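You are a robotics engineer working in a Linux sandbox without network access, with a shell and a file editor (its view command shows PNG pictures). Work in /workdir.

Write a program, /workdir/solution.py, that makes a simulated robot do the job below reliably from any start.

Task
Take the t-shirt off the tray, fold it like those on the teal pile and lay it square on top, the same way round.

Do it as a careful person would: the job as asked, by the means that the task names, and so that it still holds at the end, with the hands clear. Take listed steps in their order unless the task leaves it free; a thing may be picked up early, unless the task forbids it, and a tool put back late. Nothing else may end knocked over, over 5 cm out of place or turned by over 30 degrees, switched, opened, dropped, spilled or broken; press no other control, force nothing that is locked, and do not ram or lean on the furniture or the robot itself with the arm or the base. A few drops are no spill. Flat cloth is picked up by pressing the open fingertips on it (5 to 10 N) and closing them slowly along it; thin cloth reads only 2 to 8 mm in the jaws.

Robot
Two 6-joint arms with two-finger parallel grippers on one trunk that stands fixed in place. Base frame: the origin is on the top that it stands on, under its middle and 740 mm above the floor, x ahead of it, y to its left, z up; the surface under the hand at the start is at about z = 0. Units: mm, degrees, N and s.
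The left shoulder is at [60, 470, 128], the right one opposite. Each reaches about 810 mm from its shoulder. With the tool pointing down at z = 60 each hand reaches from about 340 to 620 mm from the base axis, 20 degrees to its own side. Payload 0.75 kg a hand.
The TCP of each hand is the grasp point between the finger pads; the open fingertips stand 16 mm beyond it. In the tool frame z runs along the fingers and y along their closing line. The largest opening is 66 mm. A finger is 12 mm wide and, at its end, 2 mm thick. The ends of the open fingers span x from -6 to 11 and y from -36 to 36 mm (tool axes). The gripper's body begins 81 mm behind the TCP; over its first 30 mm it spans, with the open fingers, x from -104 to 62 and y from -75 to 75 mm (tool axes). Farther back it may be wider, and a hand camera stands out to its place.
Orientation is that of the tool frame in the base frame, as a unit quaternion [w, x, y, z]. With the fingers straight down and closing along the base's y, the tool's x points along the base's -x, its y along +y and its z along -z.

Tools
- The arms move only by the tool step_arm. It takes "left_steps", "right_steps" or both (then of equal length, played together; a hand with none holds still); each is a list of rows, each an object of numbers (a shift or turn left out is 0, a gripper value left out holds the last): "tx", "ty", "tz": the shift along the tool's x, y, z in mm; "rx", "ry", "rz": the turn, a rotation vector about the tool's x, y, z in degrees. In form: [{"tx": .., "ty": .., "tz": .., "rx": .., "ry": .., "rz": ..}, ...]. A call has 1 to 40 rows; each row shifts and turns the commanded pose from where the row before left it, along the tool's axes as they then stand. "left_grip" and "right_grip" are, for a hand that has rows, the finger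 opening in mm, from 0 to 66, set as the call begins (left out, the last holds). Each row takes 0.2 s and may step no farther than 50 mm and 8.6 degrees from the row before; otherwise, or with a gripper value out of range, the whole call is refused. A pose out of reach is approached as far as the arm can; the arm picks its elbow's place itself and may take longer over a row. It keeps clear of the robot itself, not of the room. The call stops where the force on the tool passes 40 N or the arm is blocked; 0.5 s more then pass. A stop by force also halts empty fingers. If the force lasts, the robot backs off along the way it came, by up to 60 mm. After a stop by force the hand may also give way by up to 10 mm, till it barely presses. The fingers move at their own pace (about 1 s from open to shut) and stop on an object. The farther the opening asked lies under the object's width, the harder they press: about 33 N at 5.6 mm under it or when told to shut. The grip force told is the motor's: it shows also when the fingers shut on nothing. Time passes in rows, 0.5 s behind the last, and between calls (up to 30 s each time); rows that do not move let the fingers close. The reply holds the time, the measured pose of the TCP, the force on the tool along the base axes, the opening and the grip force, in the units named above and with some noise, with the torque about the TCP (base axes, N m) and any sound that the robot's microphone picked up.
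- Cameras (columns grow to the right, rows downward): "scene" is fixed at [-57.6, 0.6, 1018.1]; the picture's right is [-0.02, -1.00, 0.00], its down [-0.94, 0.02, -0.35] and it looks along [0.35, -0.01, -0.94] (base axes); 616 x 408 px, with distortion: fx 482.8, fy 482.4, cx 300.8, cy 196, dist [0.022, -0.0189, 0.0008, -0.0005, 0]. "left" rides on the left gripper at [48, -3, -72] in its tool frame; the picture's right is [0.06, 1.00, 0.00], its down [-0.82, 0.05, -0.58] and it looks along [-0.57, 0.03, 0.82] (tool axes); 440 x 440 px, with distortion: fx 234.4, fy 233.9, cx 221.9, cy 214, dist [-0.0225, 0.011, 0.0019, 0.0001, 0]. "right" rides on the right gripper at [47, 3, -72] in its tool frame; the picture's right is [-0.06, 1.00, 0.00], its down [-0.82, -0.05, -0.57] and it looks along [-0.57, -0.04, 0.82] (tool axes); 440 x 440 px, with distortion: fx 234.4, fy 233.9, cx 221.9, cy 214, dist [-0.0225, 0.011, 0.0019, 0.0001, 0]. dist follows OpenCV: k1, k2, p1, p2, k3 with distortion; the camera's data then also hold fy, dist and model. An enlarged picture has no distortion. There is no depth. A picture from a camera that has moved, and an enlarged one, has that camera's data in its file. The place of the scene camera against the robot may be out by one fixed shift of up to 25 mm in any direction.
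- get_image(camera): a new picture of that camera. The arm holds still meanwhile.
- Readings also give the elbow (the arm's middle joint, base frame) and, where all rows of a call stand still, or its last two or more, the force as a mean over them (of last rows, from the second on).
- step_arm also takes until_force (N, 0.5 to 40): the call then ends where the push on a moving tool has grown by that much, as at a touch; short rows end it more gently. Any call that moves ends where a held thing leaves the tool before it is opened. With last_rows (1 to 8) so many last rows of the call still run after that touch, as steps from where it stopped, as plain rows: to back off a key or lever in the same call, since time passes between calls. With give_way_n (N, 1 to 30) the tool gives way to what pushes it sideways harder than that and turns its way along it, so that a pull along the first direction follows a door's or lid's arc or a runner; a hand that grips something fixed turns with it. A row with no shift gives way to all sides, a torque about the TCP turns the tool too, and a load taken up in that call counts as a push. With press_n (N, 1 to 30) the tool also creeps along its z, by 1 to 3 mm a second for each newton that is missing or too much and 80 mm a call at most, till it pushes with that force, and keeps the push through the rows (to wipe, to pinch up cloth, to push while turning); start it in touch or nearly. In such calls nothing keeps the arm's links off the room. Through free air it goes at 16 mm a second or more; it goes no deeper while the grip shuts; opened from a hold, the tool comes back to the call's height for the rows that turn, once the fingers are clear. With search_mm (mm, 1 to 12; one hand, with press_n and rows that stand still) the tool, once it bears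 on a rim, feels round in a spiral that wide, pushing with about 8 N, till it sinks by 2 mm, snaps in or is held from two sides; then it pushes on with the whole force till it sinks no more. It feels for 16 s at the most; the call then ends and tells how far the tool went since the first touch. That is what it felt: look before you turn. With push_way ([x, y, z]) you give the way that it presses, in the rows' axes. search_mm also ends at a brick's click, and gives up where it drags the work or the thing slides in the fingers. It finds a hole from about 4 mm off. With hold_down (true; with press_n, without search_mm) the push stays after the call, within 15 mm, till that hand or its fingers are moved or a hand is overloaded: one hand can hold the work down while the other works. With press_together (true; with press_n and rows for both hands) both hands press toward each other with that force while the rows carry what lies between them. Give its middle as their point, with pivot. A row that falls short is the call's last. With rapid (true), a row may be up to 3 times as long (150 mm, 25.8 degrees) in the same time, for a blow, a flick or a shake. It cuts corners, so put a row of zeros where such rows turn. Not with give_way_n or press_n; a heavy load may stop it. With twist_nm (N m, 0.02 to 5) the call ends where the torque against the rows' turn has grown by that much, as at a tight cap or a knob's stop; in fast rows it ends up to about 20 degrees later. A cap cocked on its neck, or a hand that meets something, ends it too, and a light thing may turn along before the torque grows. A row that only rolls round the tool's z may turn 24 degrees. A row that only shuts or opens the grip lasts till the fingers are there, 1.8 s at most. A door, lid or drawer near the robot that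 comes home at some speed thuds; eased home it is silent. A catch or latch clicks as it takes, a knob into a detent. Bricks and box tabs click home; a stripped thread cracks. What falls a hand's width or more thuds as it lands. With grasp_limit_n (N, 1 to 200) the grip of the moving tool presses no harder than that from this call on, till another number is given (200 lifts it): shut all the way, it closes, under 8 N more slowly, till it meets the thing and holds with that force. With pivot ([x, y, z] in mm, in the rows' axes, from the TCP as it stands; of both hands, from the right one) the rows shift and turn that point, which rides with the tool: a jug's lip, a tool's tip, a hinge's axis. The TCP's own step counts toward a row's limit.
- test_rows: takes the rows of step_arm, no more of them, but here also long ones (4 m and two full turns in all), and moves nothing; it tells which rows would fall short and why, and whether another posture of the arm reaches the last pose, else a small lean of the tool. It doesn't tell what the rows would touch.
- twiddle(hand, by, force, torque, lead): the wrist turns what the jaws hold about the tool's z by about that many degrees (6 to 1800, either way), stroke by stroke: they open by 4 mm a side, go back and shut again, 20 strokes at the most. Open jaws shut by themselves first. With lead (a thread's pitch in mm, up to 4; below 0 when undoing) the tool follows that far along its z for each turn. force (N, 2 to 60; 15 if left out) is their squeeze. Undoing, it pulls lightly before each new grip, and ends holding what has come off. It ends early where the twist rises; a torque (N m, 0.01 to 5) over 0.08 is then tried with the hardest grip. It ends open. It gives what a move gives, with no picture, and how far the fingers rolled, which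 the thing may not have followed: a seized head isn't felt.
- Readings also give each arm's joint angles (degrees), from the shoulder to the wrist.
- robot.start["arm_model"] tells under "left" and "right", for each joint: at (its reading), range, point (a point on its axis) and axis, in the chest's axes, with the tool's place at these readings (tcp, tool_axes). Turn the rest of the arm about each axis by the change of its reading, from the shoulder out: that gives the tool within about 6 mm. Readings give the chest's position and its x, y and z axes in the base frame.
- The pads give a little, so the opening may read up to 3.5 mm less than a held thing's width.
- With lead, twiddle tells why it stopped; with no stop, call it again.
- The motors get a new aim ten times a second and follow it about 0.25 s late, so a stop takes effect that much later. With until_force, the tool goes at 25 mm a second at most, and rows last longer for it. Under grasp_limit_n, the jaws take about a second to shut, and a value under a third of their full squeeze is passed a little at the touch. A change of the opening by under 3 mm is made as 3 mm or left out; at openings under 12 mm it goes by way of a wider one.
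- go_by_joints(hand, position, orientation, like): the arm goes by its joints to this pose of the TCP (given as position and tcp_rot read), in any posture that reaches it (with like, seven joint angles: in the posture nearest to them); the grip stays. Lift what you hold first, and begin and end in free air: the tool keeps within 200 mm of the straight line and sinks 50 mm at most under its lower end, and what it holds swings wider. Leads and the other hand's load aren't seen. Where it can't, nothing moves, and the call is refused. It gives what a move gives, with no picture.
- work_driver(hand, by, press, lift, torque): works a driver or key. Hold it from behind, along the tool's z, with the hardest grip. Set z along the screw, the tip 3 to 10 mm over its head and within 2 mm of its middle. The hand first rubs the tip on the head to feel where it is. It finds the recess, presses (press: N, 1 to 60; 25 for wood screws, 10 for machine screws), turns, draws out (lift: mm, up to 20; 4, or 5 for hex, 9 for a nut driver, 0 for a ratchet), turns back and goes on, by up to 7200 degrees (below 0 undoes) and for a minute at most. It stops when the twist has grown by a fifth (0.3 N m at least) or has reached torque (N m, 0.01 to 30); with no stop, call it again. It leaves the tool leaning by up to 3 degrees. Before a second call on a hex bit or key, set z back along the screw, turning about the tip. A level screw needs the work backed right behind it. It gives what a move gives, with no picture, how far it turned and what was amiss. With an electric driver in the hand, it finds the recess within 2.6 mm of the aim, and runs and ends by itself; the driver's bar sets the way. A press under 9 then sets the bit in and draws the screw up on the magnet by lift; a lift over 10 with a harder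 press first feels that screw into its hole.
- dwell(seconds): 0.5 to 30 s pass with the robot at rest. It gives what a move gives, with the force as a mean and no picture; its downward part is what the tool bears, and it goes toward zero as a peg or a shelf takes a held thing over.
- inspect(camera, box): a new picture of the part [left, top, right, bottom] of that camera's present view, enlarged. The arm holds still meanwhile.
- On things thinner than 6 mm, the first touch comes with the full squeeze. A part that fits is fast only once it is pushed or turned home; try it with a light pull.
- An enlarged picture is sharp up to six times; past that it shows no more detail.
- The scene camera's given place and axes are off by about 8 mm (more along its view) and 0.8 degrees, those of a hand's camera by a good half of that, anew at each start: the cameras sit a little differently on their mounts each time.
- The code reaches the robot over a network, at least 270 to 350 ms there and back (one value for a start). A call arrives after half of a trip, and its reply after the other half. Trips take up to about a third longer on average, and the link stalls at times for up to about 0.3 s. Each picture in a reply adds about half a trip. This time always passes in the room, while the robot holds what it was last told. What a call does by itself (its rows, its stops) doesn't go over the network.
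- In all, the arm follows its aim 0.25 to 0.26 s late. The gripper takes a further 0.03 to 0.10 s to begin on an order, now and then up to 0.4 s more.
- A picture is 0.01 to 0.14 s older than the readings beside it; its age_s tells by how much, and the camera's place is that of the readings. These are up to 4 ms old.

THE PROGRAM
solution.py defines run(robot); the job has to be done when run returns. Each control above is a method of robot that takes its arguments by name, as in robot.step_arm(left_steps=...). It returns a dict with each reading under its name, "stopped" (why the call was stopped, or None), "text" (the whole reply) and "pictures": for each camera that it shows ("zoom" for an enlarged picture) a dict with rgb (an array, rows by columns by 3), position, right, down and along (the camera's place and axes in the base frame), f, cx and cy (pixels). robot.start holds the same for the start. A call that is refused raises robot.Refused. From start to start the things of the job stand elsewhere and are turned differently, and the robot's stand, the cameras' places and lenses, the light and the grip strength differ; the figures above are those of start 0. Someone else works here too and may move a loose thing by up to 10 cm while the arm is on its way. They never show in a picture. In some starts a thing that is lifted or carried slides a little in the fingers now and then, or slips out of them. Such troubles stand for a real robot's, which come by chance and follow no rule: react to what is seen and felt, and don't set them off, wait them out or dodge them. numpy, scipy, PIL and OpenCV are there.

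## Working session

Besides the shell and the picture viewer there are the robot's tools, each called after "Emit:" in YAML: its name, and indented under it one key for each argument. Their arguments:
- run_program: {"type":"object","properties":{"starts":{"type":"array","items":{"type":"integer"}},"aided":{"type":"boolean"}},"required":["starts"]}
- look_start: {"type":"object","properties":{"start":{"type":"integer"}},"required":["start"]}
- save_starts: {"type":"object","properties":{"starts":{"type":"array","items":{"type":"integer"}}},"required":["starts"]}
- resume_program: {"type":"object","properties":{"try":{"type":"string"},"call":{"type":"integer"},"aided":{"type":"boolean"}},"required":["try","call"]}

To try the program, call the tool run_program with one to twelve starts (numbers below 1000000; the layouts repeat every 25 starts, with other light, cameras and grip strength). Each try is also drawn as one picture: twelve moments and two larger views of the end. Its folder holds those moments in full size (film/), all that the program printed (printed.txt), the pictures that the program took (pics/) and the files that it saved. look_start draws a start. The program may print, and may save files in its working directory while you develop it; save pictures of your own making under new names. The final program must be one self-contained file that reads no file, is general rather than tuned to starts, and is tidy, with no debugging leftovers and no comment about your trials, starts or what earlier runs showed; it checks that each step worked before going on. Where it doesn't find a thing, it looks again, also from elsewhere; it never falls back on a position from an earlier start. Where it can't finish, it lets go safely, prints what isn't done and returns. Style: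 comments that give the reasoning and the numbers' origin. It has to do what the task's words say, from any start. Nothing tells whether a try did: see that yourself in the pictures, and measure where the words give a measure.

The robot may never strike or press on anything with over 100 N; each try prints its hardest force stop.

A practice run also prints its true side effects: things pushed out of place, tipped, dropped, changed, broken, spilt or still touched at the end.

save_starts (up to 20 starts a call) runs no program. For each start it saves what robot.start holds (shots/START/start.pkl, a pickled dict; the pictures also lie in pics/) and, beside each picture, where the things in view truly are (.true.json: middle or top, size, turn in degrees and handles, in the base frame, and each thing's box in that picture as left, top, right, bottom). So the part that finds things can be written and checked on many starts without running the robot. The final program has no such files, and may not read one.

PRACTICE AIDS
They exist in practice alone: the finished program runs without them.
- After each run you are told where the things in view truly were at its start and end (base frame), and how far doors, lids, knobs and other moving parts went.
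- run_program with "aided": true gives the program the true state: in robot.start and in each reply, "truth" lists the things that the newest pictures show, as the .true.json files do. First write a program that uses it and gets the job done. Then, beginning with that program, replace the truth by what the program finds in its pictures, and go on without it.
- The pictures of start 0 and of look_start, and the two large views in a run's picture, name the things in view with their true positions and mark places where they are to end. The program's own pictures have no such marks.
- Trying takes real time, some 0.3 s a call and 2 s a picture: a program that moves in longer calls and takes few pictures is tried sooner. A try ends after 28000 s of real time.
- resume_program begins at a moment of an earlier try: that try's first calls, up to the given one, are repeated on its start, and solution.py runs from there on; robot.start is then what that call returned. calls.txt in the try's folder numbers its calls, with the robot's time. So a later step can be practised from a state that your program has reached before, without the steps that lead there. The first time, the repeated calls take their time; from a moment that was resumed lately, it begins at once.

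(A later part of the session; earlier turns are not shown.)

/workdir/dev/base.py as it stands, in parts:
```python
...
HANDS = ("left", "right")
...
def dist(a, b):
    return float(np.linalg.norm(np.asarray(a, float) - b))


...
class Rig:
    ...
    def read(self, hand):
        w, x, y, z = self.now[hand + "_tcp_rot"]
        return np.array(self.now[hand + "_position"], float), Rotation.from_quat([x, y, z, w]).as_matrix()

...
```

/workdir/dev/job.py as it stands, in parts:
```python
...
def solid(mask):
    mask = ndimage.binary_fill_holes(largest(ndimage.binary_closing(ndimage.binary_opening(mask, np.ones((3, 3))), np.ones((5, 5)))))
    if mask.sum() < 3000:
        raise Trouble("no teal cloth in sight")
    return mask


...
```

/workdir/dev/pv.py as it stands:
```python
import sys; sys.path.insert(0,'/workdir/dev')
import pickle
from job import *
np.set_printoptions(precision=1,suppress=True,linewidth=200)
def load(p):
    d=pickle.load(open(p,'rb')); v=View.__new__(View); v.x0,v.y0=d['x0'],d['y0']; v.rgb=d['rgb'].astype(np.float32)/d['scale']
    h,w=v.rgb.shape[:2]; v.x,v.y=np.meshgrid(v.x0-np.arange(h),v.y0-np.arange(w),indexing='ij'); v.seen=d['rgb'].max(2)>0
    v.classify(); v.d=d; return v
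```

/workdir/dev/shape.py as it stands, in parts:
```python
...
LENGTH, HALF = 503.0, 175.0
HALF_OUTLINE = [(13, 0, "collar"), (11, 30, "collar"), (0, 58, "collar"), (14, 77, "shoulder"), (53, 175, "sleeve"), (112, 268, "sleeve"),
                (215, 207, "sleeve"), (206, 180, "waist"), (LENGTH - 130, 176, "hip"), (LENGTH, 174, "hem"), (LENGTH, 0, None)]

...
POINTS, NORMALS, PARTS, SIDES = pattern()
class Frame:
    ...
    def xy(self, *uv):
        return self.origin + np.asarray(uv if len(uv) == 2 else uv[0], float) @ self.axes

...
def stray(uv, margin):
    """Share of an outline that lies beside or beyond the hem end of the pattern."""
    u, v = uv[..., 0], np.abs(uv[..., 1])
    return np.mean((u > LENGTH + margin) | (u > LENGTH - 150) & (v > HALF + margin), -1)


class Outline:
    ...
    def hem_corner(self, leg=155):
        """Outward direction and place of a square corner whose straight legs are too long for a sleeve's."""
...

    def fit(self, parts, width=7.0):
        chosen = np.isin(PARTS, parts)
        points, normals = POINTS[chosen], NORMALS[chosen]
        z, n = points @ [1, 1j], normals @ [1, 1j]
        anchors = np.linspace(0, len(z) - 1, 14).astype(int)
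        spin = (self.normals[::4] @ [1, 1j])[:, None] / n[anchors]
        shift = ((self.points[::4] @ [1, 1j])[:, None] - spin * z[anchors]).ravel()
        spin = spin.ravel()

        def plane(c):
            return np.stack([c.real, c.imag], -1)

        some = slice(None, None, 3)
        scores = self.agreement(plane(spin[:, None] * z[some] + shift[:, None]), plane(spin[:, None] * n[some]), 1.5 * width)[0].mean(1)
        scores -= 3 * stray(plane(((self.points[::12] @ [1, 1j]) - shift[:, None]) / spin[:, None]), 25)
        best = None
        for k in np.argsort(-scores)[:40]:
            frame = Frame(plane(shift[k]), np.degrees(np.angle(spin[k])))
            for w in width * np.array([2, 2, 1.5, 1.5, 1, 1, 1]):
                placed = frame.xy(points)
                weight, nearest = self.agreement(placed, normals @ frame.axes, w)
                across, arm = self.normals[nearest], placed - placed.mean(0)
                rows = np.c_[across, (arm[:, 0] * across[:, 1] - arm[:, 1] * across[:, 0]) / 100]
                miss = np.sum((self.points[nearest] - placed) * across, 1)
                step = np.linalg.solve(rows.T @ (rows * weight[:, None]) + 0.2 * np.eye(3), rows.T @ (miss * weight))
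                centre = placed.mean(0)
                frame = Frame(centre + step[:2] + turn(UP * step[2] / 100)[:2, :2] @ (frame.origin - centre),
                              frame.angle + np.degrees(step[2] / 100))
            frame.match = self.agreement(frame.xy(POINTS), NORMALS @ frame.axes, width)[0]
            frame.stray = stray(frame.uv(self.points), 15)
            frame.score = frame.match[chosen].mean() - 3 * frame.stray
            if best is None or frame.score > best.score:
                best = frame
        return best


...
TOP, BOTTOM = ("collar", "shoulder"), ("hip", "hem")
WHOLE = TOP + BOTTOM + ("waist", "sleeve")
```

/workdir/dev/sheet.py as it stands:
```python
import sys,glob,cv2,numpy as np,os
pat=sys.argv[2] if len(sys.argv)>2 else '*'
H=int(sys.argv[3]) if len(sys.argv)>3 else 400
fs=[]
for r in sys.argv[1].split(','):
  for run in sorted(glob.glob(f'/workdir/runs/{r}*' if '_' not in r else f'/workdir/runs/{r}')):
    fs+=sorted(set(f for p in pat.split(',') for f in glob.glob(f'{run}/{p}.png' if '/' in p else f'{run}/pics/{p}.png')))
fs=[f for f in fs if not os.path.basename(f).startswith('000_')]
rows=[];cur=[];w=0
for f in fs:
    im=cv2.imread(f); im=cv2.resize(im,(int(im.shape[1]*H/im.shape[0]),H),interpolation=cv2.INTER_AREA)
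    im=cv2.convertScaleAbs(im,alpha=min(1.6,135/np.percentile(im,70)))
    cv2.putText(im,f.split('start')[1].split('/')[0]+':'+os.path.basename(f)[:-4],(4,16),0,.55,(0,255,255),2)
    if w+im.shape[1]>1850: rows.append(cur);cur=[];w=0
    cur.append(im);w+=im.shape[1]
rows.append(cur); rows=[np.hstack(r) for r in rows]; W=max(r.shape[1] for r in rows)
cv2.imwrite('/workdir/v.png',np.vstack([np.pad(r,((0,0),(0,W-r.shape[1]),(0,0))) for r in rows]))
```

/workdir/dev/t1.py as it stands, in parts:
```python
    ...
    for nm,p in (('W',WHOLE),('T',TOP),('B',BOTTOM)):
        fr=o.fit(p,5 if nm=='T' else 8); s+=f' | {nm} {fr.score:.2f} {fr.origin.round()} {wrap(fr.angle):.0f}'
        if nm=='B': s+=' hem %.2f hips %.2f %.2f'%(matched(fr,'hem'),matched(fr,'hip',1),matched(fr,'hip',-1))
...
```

View /workdir/v1.png

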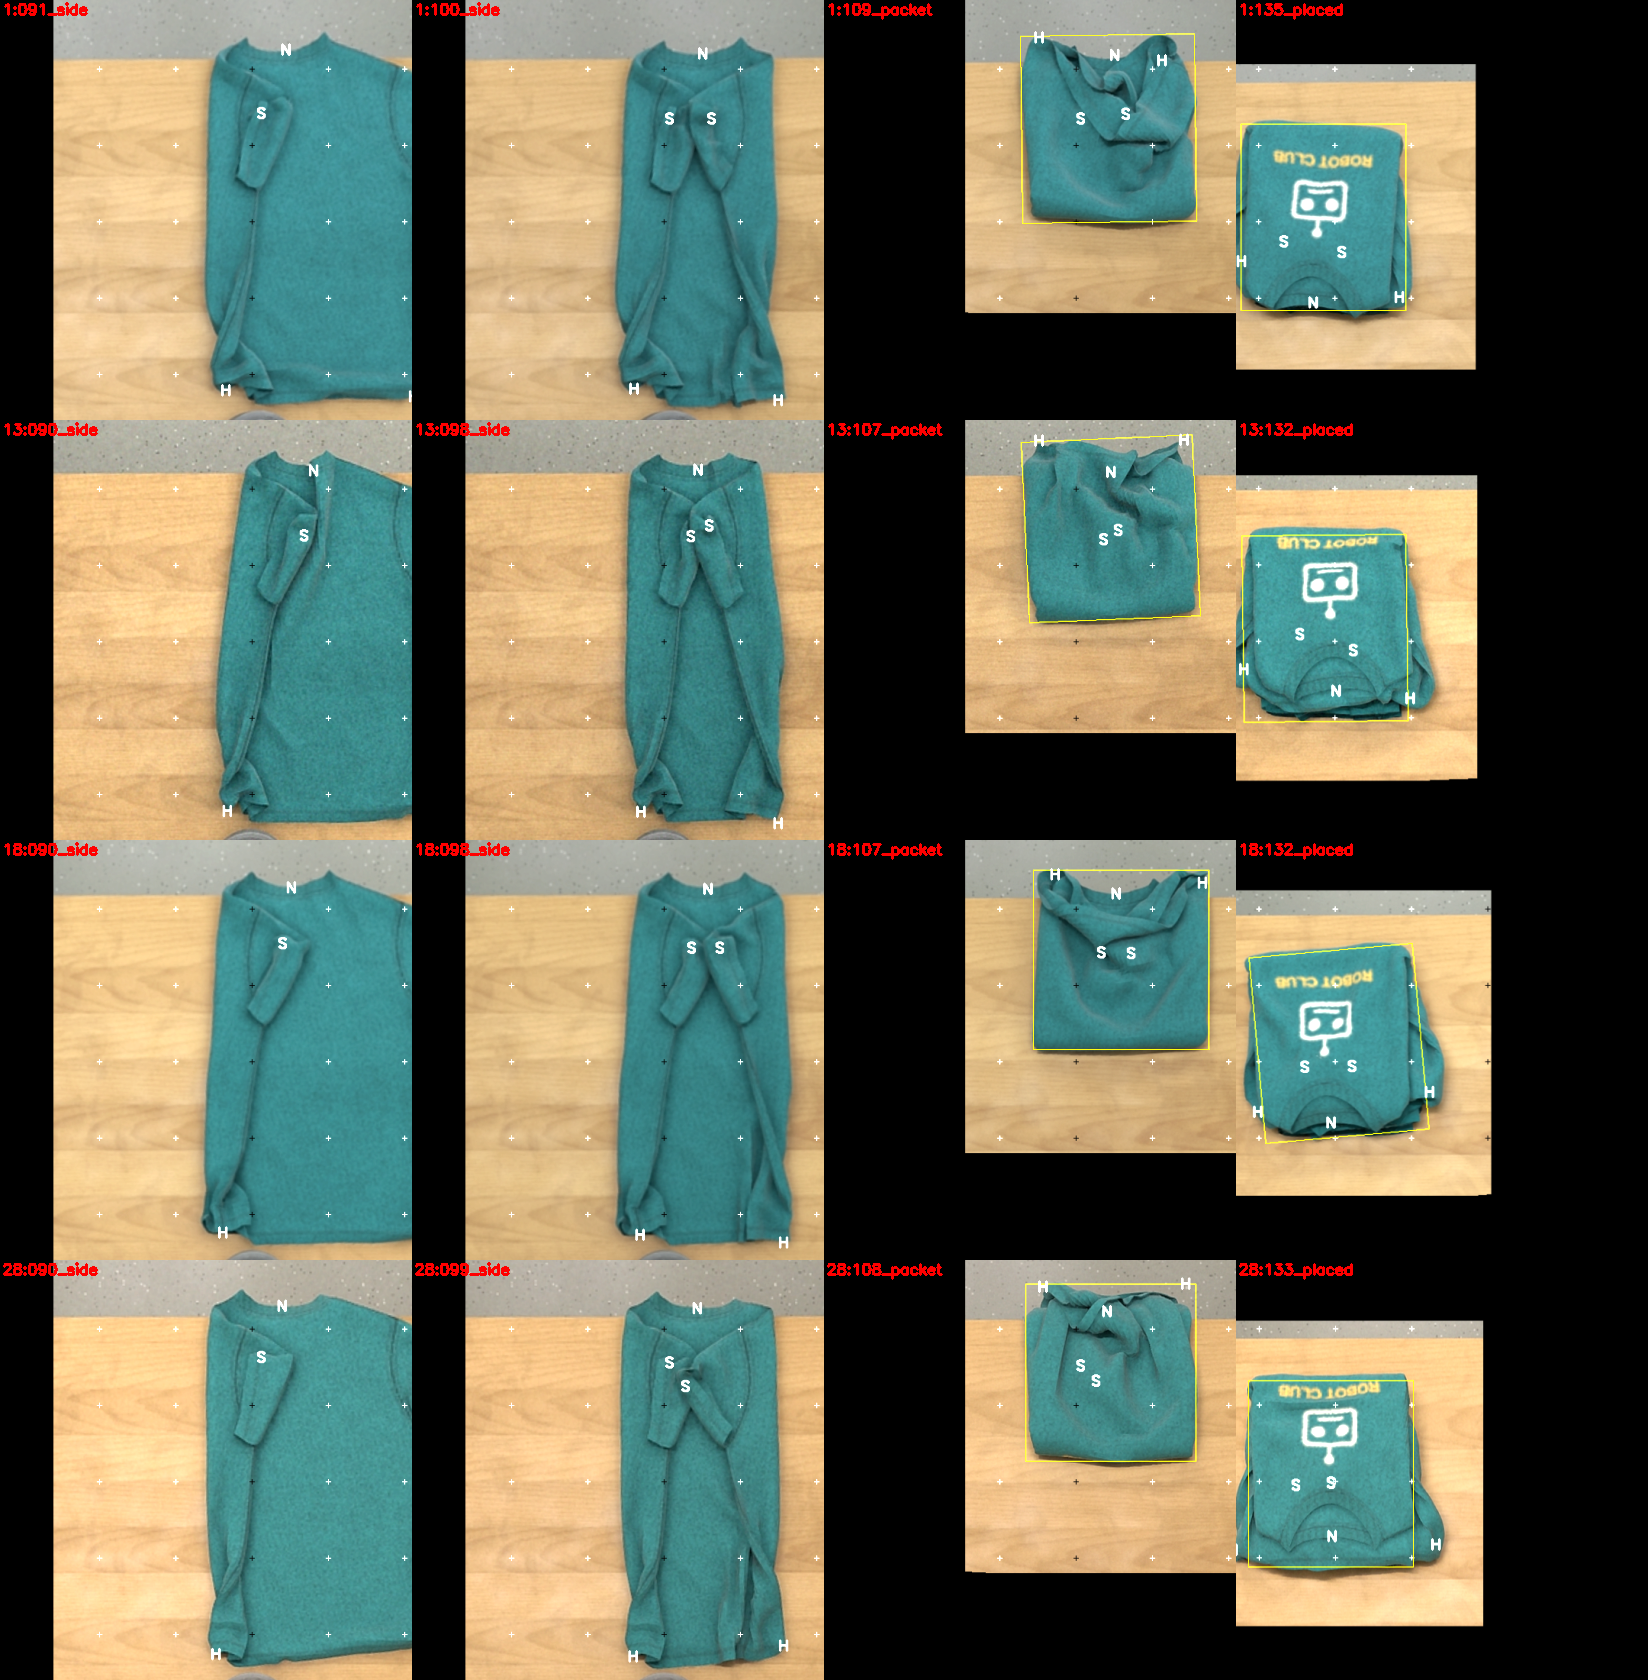

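View /workdir/v.png

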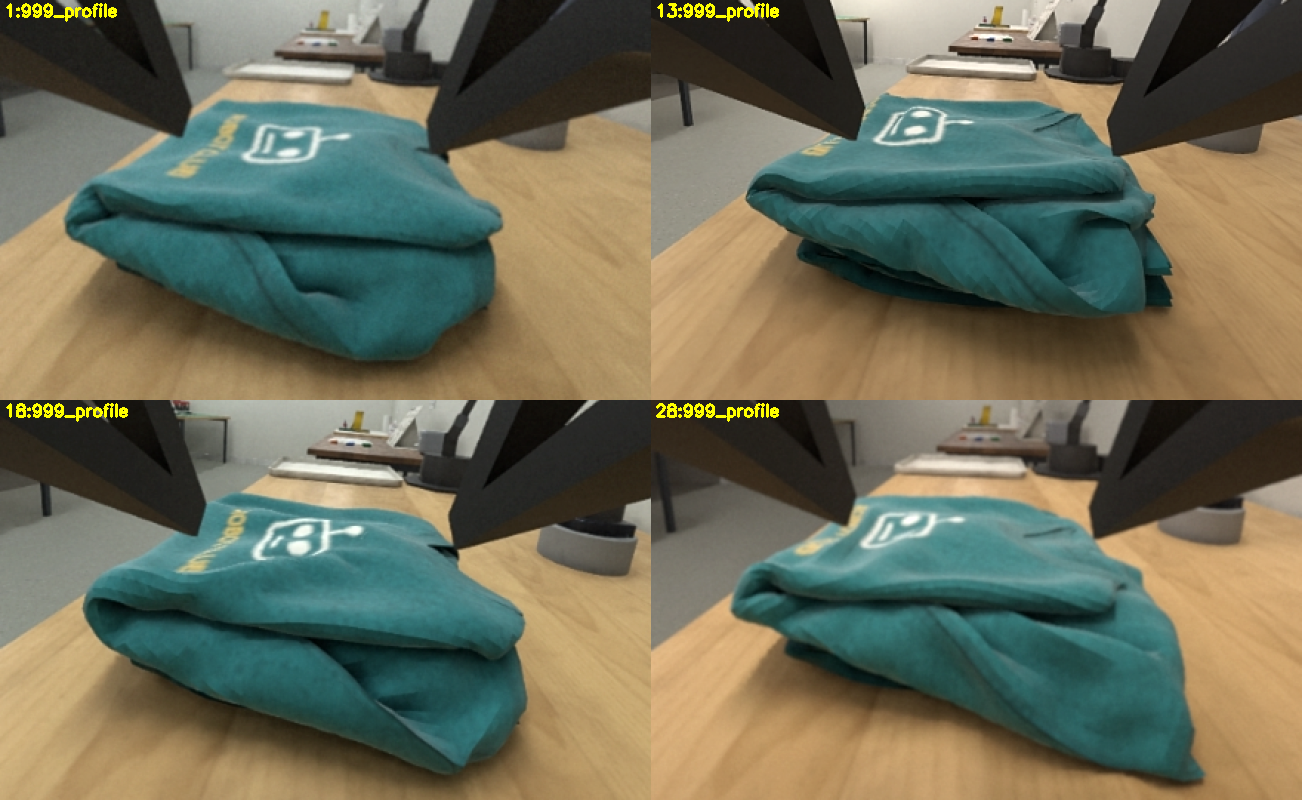

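```bash
cd /workdir; for s in 1 13 18 28; do echo "== $s"; grep -E '\] (strip|packet|footprint|TP|TS|judge|tray|hem)' runs/025_start$s/log.txt | sed "s/np.float64//g; s/ [0-9]*s [0-9]*r\]/]/; s/\.0//g; s/'name': 'teal t-shirt', //; s/'own_corners.*'lies/'lies/; s/'box.*}//; s/\(\.[0-9]\)[0-9]*/\1/g" | cut -c1-260; done; for s in 0 3; do grep -E '^\[8[4-6] ' runs/025_start$s/log.txt | head -3| cut -c1-150; done; python3 dev/sheet.py 025_start9,025_start15,025_start21,025_start25,025_start74 'dbg/*state,dbg/*diag' 200
```

```text
== 1
[34] footprint [312.9 583.4] -0.4 [229.1 215.8]
[44] tray [ 311.6 -198. ] 5 [331.8 264.5]
[51] flatten 48174 shirt [0.2, 138.7, 223.9, -68.4] hem [0.4, 83.5] print 1159
[72] flatten 127868 shirt [0.3, 665.1, 24.7, -175.3] hem [0.8, -174.5] print 0
[83] flatten 164757 shirt [0.5, 545.6, -437, 181.2] hem [0.8, -179.2] print 0
[100] strip [[-93, 98], [-100, 97], [-106, 99], [-114, 88], [-110, 102]] [190.4 196.1 204.4 201.1 212.8]
[100] hem {'left': (448.3), 'right': (464.3)}
[109] packet [421.8 -42.6] 0.7 [244.8 227.8] fill 0.8 fold [(238), (246), (245)] edges [[-116, 102], [-113, 101], [-107, 107]]
[117] footprint [313. 583.] 0 [230. 214.]
[124] footprint [306.  215.8] 0 [234. 207.]
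[124] TP [([308, 215, 31], 89), ([302, 215, 10], 89)]
[135] footprint [309.8 217.7] -3.8 [243.3 247.6]
[135] judge [36.7  3.8] 3235 [75.  -5.8] 651 [-125.7 -129.6] [133.3 133.5]
[135] TS [{'centre': [317, 220, 53], 'corners': [[429, 318, 54], [211, 326, 21], [195, 105, 34], [417, 113, 52]], 'top_z': 74, 'lies_open': 0.3, 'neck': [194, 229, 43]}] [([308, 215, 31], 89), ([302, 215, 10], 89)]
[152] footprint [323.3 578.9] -7.2 [240.6 224.7]
[158] tray [ 324.9 -201.8] -1.9 [331.5 263.8]
== 13
[34] footprint [318.4 592.4] -0.3 [230.1 221.8]
[43] tray [ 300.8 -229.6] 11.8 [333.5 264.4]
[50] flatten 44846 shirt [0.1, 148.3, 224.5, -71.9] hem [0.4, 82.7] print 522
[71] flatten 119114 shirt [0.2, 486.4, 140.7, -112.7] hem [0.7, -174.1] print 0
[82] flatten 167029 shirt [0.5, 552.3, -49.3, -179.2] hem [0.8, 181.1] print 0
[98] strip [[-95, 82], [-99, 90], [-102, 102], [-103, 96], [-95, 98]] [177.  188.1 204.1 199.1 193. ]
[98] hem {'left': (459.5), 'right': (467.4)}
[107] packet [447.8 -45.6] 2.5 [236.8 224.5] fill 0.9 fold [(223), (222), (217)] edges [[-117, 105], [-116, 106], [-110, 103]]
[115] footprint [318.  593.5] 0 [230. 223.]
[122] footprint [317.6 213.8] 0.6 [232.4 211.5]
[122] TP [([317, 212, 31], 92), ([306, 209, 10], 91)]
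[132] footprint [325.8 209.2] 0.4 [248.8 267.9]
[132] judge [71.8 -6.4] 2944 [112.4   5.4] 592 [-116.8 -139.1] [133.1 129.8]
[132] TS [{'centre': [338, 207, 52], 'corners': [[442, 111, 45], [442, 309, 53], [240, 338, 32], [216, 84, 26]], 'top_z': 78, 'lies_open': 0.3, 'neck': [235, 199, 54]}] [([317, 212, 31], 92), ([306, 209, 10], 91)]
[148] footprint [342.4 584.7] -8.5 [253.5 268.5]
[154] tray [ 309.1 -235. ] 7.7 [333.5 264.3]
== 18
[34] footprint [317.4 587.3] -0.4 [230.1 217.8]
[44] tray [ 299.6 -145.2] 3.6 [333.7 265.1]
[51] flatten 49407 shirt [0.2, 140.4, 232.4, -69.3] hem [0.4, 83.9] print 479
[72] flatten 128268 shirt [0.3, 381.1, -180.7, 94.9] hem [0.7, -173.4] print 0
[82] flatten 166427 shirt [0.5, 552.4, -58.2, 179.6] hem [0.8, 1783] print 0
[98] strip [[-96, 99], [-103, 102], [-111, 108], [-116, 103], [-116, 110]] [195.  205.1 219.  219.1 226.1]
[98] hem {'left': (462.9), 'right': (4684316746818944)}
[107] packet [433.5 -59. ] 0 [235. 230.] fill 0.9 fold [(237), (236), (234)] edges [[-104, 114], [-109, 116], [-112, 115]]
[115] footprint [317.4 586.4] -0.4 [230.1 217.8]
[122] footprint [324.1 195.4] 5.2 [233.6 211.1]
[122] TP [([326, 196, 31], 97), ([314, 198, 10], 94)]
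[132] footprint [332.1 193.9] 3.5 [246.1 262.1]
[132] judge [45.6 14.3] 2826 [83.4  4.5] 689 [-119.2 -136.9] [134.8 132.6]
[132] TS [{'centre': [338, 206, 52], 'corners': [[450, 110, 47], [430, 320, 56], [226, 310, 18], [245, 70, 36]], 'top_z': 79, 'lies_open': 0.3, 'neck': [220, 206, 44]}] [([326, 196, 31], 97), ([314, 198, 10], 94)]
[148] footprint [310.1 582.8] 5.5 [248.3 247.6]
[154] tray [ 297.2 -151.7] 5.9 [333.8 264.8]
== 28
[34] footprint [314.9 589.9] -0.3 [229.1 214.8]
[44] tray [ 270.3 -176.7] -20.9 [334.9 264.2]
[51] flatten 38127 shirt [0.1, 397.3, 187.2, -120.2] hem [0.3, 76.5] print 398
[72] flatten 130303 shirt [0.3, 669.2, 23.3, -175.3] hem [0.9, -173.6] print 0
[82] flatten 168862 shirt [0.6, 553.3, -43.2, 180.8] hem [0.9, -179.5] print 0
[99] strip [[-97, 100], [-101, 102], [-102, 103], [-99, 98], [-98, 106]] [197.1 203.2 205.2 197.1 204. ]
[99] hem {'left': (476.4), 'right': (470.5)}
[108] packet [443.  -45.5] 0 [232. 223.] fill 0.8 fold [(216), (227), (222)] edges [[-109, 106], [-107, 112], [-104, 109]]
[116] footprint [315.5 590.5] 0 [229. 215.]
[123] footprint [310.5 206. ] 0 [232. 211.]
[123] TP [([312, 204, 31], 91), ([305, 202, 10], 90)]
[133] footprint [317.3 199.6] 0.7 [250.8 275.5]
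[133] judge [70.4  1.8] 3185 [109.3  -0.1] 915 [-120.3 -145.7] [133.9 132.9]
[133] TS [{'centre': [332, 207, 50], 'corners': [[442, 108, 57], [435, 312, 52], [205, 346, 4], [210, 64, 7]], 'top_z': 74, 'lies_open': 0.3, 'neck': [228, 205, 55]}] [([315, 204, 31], 92), ([306, 201, 10], 92)]
[149] footprint [331.4 578.1] -5.6 [241.2 252.6]
[155] tray [ 270.5 -181.6] -23.2 [334.6 264.1]
[84 217s 1239r]    l [444.7 179.7  11.5] F[ 1.9 -0.1  2.7] g33.9/0 r [ 86.1 112.4  22. ] F[-0.1  2.6  9.3] g33.3/0
[85 220s 1258r]    l [446.1 178.9   5.3] F[-5.7  7.3  7.6] g33.1/0 r [ 86.2 111.8  22. ] F[ 1.1 12.4  9.7] g33.6/0
[86 224s 1282r]    l [447.6 179.    5.1] F[-4.2  5.   8.7] g2.3/33 r [ 90.5 110.4  21.6] F[0.8 6.7 8.1] g0.0/25
[84 217s 1249r]    l [464.5 160.4  10.6] F[ 1.3 -0.9  3.2] g34.0/0 r [103.5 110.5  12. ] F[0.3 1.6 4.3] g34.3/0
[85 220s 1270r]    l [465.1 160.1   8.2] F[-4.1  4.1  9.4] g33.4/0 r [103.7 111.9  11.4] F[-0.6 -5.   8.1] g34.0/0
[86 222s 1292r]    l [466.9 160.1   8.2] F[-2.   3.6 10.3] g0.0/22 r [104.5 112.1  11.2] F[ 0.3 -5.1  8. ] g1.8/30
```

View /workdir/v.png

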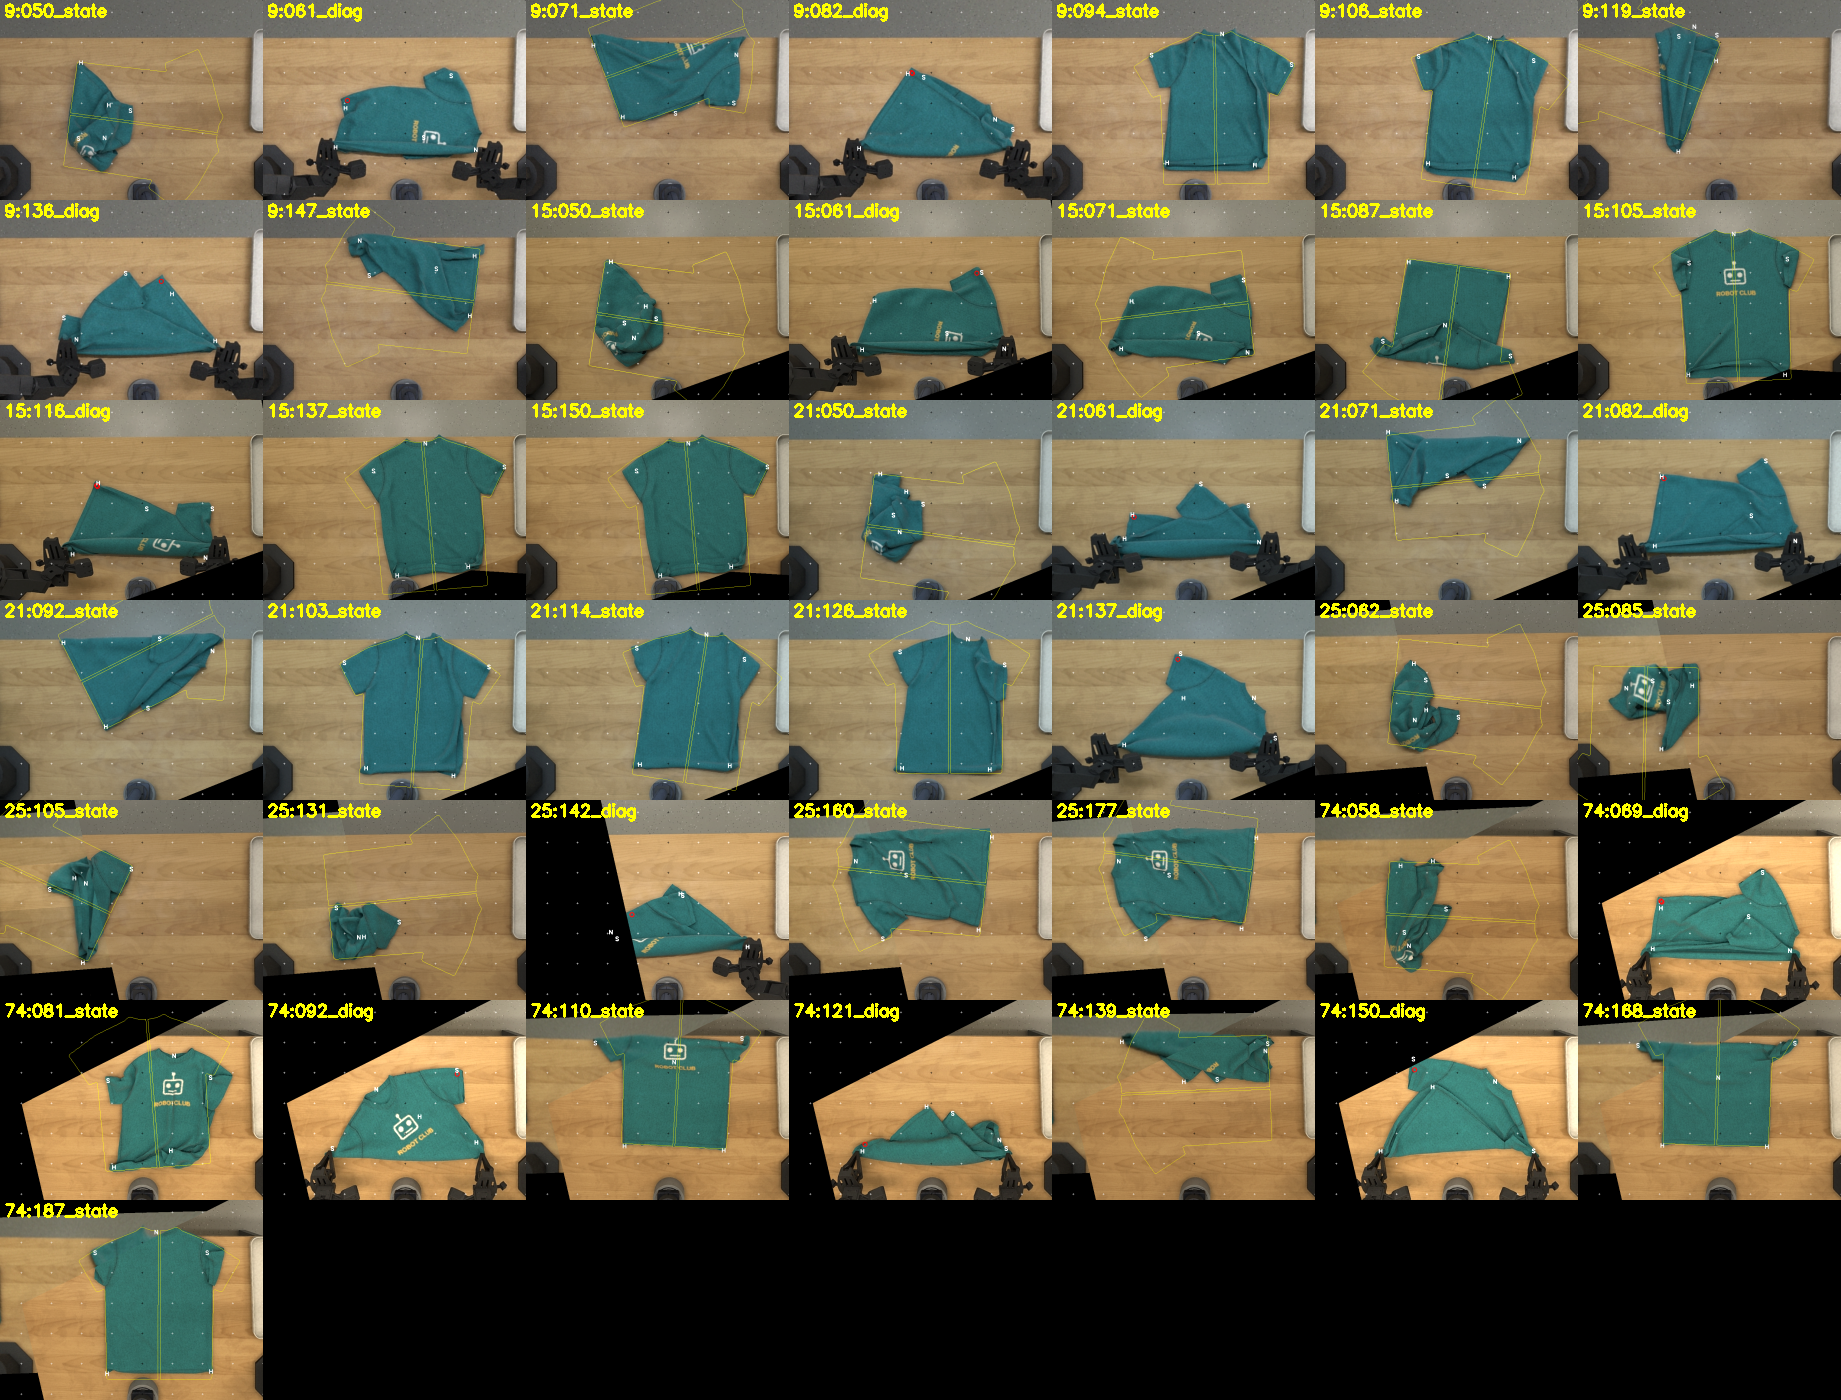

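```bash
cd /workdir; grep -h -E 'TROUBLE|calibration|stopped|out of reach' runs/025_start{25,9,15,74}/log.txt | sed 's/ [0-9]*s [0-9]*r\]/]/; s/; the commanded.*//; s/, approached as far as the arm can//' | cut -c1-230; grep -E '^\[(6[2-9]|7[0-4]|8[6-9]|9[0-4]) ' runs/025_start25/log.txt | cut -c1-120 | grep -v aligned
python3 - <<'E'
s=open('dev/shape.py').read()
s=s.replace('''    def fit(self, parts, width=7.0):
        chosen = np.isin(PARTS, parts)
''','''    def fit(self, parts, width=8.0, side=None):
        chosen = np.isin(PARTS, parts) & ((SIDES == side) | (side is None))
''')
s=s.replace("scores -= 3 * stray(","scores -= (side is None) * 3 * stray(").replace("frame.score = frame.match[chosen].mean() - 3 * frame.stray","frame.score = frame.match[chosen].mean() - (side is None) * 3 * frame.stray")
s=s.replace('''(206, 180, "waist"), (LENGTH - 130''','''(206, 180, "armpit"), (270, 179, "waist"), (LENGTH - 130''').replace('WHOLE = TOP + BOTTOM + ("waist", "sleeve")','WHOLE = TOP + BOTTOM + ("waist", "armpit", "sleeve")')
open('dev/shape.py','w').write(s)
E
cat > dev/t7.py <<'E'
from pv import *
import glob,shape
for f in sorted(glob.glob('/workdir/runs/02[2-5]*/dbg/*diag.pkl')):
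    v=load(f); m=solid(v.teal&(v.y<440)); t=[t for t in v.d['truth'] if t['name']=='teal t-shirt'][0]; c=np.array(t['own_corners'])[:,:2]
    o=Outline(v,m); held=''.join('HHSSN'[np.argmin(np.linalg.norm(np.r_[c,[t['neck'][:2]]]-v.d['tips'][h][:2],axis=1))] for h in HANDS)
    fits=[(o.fit(('shoulder','sleeve','armpit'),8,s),s) for s in (1,-1)]; fr,s=max(fits,key=lambda a:a[0].score)
    tip=fr.xy(112,s*268); e=np.linalg.norm(c-tip,axis=1); A='right' if (fr.xy(0,0)-tip)[1]<0 else 'left'
    print(f"{fr.score:.2f}",f[15:-9].replace('_start',' ').replace('dbg/',''),held,'HHSS'[e.argmin()]+str(int(e.min())),A[0],int(dist(tip,v.d['tips'][A][:2])),'C' if o.hem_corner() else '')
E
cd dev; python3 t7.py | sort -r | paste - - - - | column -t -s$'\t'
```

```text
[26] calibration [ 1.1  0.5  0.8  0.4  0.4  0.8  1.   5.1 34.   1.4  1.   0.8]
[44]    r [ 241.4 -303.7   28.7] F[-1.1 -2.5  4.1] g39.8/0 stops so far: 1, the hardest at 46 N stopped in row 11 (right hand): the force on the tool passed its limit at 46 N (the readings are from after the stop)
[44] TROUBLE clear_tray stopped in row 11 (right hand): the force on the tool passed its limit at 46 N (the readings are from after the stop)
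[70] TROUBLE flatten_once nothing in the fingers
[90] TROUBLE flatten_once no teal cloth in sight
[163] TROUBLE flatten_once nothing in the fingers
[181] TROUBLE flatten_once nothing in the fingers
[26] calibration [0.7 0.7 0.4 0.7 0.8 0.6 1.1 0.8 0.8 0.8 1.  0.6]
[112]    l [494.3  93.4 255. ] F[12.8 -7.4  5.4] g3.7/8 r [ 493.8 -205.8  257. ] F[-10.1  -3.6  -6.1] g0.0/11 stopped in row 29 (right hand): the held thing left the tool
[112] TROUBLE flatten_once stopped in row 29 (right hand): the held thing left the tool
[143]    l [505.4 239.   28. ] F[-6.5  3.2  0.3] g39.7/0 r [ 487.9 -209.9   25.9] F[ 2.1  0.6 -0.6] g39.8/0 right hand out of reach: row 1 (row 1: the arm can't take that pose from this posture; short by 0.0 mm and 3.0 degrees)
[143] TROUBLE flatten_once an arm fell short of its way
[26] calibration [0.6 0.6 0.4 0.6 0.5 0.2 1.  0.2 0.1 0.3 0.7 0.5]
[65] TROUBLE flatten_once nothing in the fingers
[138]    l [67.5 36.6 56.7] F[-0.3  7.4  0.6] g35.6/0 r [ 113.  -241.    56.5] F[1.1 0.3 4.3] g36.0/0 left hand out of reach: row 16 (row 16: the arm would meet the robot's body; short by 9.0 mm and 0.0 degrees)
[138] TROUBLE flatten_once an arm fell short of its way
[151]    l [69.8 29.9 51.2] F[ 0.5 -1.6  3.8] g35.6/0 r [ 106.4 -243.2   35.2] F[0.2 0.  4. ] g36.0/0 left hand out of reach: row 17 (row 17: the arm would meet the robot's body; short by 12.0 mm and 0.0 degrees)
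[151] TROUBLE flatten_once an arm fell short of its way
[26] calibration [ 1.1  0.6  0.4  0.2  0.1  0.8  0.8 22.5  2.1 86.4  2.2  0.5]
[220]    l [75.9 32.5 49.8] F[-0.2  3.8  1.4] g35.8/0 r [  79.1 -137.    36.6] F[ 0.8 -0.4  4.1] g35.5/0 left hand out of reach: row 16 (row 16: the arm would meet the robot's body; short by 20.0 mm and 0.0 degrees)
    raise Trouble(reply["stopped"] or "an arm fell short of its way")
[62 124s 336r]    l [298.8 538.2 238.1] F[-4.  -1.9 -4.6] g66.0/0 stops so far: 1, the hardest at 46 N
[62 124s 337r] flatten 40664 shirt [0.17, 439.28, 177.54, -120.72] hem [0.34, 83.62] print 0
[63 128s 341r]    l [425.8 153.3  20. ] F[ 2.1 -1.8  2.7] g44.0/0 stops so far: 1, the hardest at 46 N
[64 131s 352r]    l [427.  152.4   4.7] F[ 3.4 -2.7 14. ] g43.6/0 stops so far: 1, the hardest at 46 N
[65 138s 409r]    l [425.5 152.1   4.7] F[ 3.1 -2.   8.3] g2.6/7 stops so far: 1, the hardest at 46 N
[66 146s 480r]    l [318.1 398.2 200.7] F[ 5.9 -2.   3.6] g2.6/7 stops so far: 1, the hardest at 46 N
[68 152s 525r]    r [274.4  54.4  17. ] F[0.7 3.4 2.8] g43.8/0 stops so far: 1, the hardest at 46 N
[69 154s 546r]    r [274.5  55.1  12.7] F[0.4 0.  2.1] g43.8/0 stops so far: 1, the hardest at 46 N
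[70 157s 573r]    r [273.9  55.1  12. ] F[-3.6 -7.2  0.8] g0.0/32 stops so far: 1, the hardest at 46 N
[70 157s 573r] TROUBLE flatten_once nothing in the fingers
[71 158s 583r]    r [264.   55.2  12.3] F[-7.1 -5.5 11.2] g38.5/0 stops so far: 1, the hardest at 46 N
[72 163s 622r]    r [ 298.2 -537.7  231.4] F[-5.4  0.9 -6.2] g40.0/0 stops so far: 1, the hardest at 46 N
[73 169s 699r]    l [152.3 160.8  51.5] F[ 1.9 -7.7 -0.9] g2.6/6 stops so far: 1, the hardest at 46 N
[74 171s 716r]    l [150.8 160.8  50.6] F[ 3.5 -6.4 -0.8] g39.6/0 stops so far: 1, the hardest at 46 N
[86 196s 751r]    l [414.3  96.1  14. ] F[ 0.7 -1.3  4.1] g43.6/0 stops so far: 1, the hardest at 46 N
[87 199s 780r]    l [414.9  95.3   9. ] F[-0.7  2.9  8.6] g43.3/0 stops so far: 1, the hardest at 46 N
[88 206s 852r]    l [412.1  93.2   8.5] F[ 1.  -3.3  8. ] g7.7/4 stops so far: 1, the hardest at 46 N
[89 214s 957r]    l [324.9 398.9 201.9] F[ 6.7 -1.8  3.1] g3.3/30 stops so far: 1, the hardest at 46 N
[90 214s 964r] TROUBLE flatten_once no teal cloth in sight
[91 216s 979r]    r [ 300.  -540.   233.2] F[-0.1  0.7 -0.3] g40.0/0 stops so far: 1, the hardest at 46 N
[92 217s 991r]    r [ 300.  -540.   233.2] F[ 0.   0.3 -0.7] g40.0/0 stops so far: 1, the hardest at 46 N
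[93 224s 1086r]    l [155.5 164.1  52.5] F[ 3.2 -7.4 -1.1] g3.3/30 stops so far: 1, the hardest at 46 N
[94 225s 1115r]    l [153.1 164.4  52.2] F[ 1.5 -2.8 -3. ] g40.5/0 stops so far: 1, the hardest at 46 Nbash: column: command not found
```

```bash
cd /workdir; ls; ls dev; wc -l dev/*.py; cat solution.py
```

```text
dev
m0.png
m1.png
m2.png
montage.py
pics
runs
shots
solution.py
start0
v.png
v1.png
__pycache__
base.py
base_024.py
calposes.py
caltest.py
caltest2.py
col.py
core.py
crop.py
dbg.py
ev.sh
fix1.pkl
fix12.pkl
fix13.pkl
fix15.pkl
fix18.pkl
fix21.pkl
fix22.pkl
fix24.pkl
fix28.pkl
fix3.pkl
fix7.pkl
fix9.pkl
job.py
job_021.py
job_024.py
mock.py
pv.py
shape.py
sheet.py
t1.py
t2.py
t3.py
t4.py
t5.py
t6.py
t7.py
   389 dev/base.py
   328 dev/base_024.py
     4 dev/calposes.py
    29 dev/caltest.py
    14 dev/caltest2.py
    22 dev/col.py
   139 dev/core.py
    12 dev/crop.py
    45 dev/dbg.py
   471 dev/job.py
   295 dev/job_021.py
   412 dev/job_024.py
    46 dev/mock.py
     8 dev/pv.py
   117 dev/shape.py
    17 dev/sheet.py
    11 dev/t1.py
    16 dev/t2.py
    12 dev/t3.py
    14 dev/t4.py
     7 dev/t5.py
    28 dev/t6.py
     8 dev/t7.py
  2444 total
import sys,traceback; sys.path.insert(0,'/workdir/dev')
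import base,shape,job,dbg
from job import *
dbg.hook(base,shape,job)
def run(robot):
    try: go(robot)
    except Exception: dbg.note(traceback.format_exc()[-500:])
def go(robot):
    k=[0,1,3,7,9,13,15,18,21,25,74,28].index(dbg.start_no())
    V.update(lift=[560,620][k//6],lines=[(125,122),(130,127)][k//2%2],half=[70,80][k//2%2],line=[236,243,229][k%3],scoop=[(35,46,8),(0,44,-10)][k%2],held=24,tries=6,**{'from':[-40,-10][k//4%2]})
    j=Job(robot); dbg.note(V); j.calibrate(); j.find_pile()
    j.retry(3,j.lift_heap,25); j.retry(2,j.clear_tray); dbg.save(j,'tray')
    pk=j.fold(); dbg.save(j,'half')
    j.fetch_pile(pk[0]); dbg.note('TP',[(t['centre'],t['yaw']) for t in j.truth if 'folded' in t['name']]); dbg.save(j,'pile')
    j.place(*pk); j.judge()
    dbg.note('TS',[t for t in j.truth if t['name']=='teal t-shirt'],[(t['centre'],t['yaw']) for t in j.truth if 'folded' in t['name']]); dbg.save(j,'placed')
    j.move({'left':([j.pile.origin[0],j.pile.origin[1]+170,135],tool(-90,45))},grip={'left':66}); cv2.imwrite('dbg/999_profile.png',j.call('get_image',camera='left')['pictures']['left']['rgb'][::-1,::-1,::-1][170:]); j.park(['left'])
    j.return_pile(66); dbg.save(j,'back')
    j.retry(2,j.return_tray)
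```

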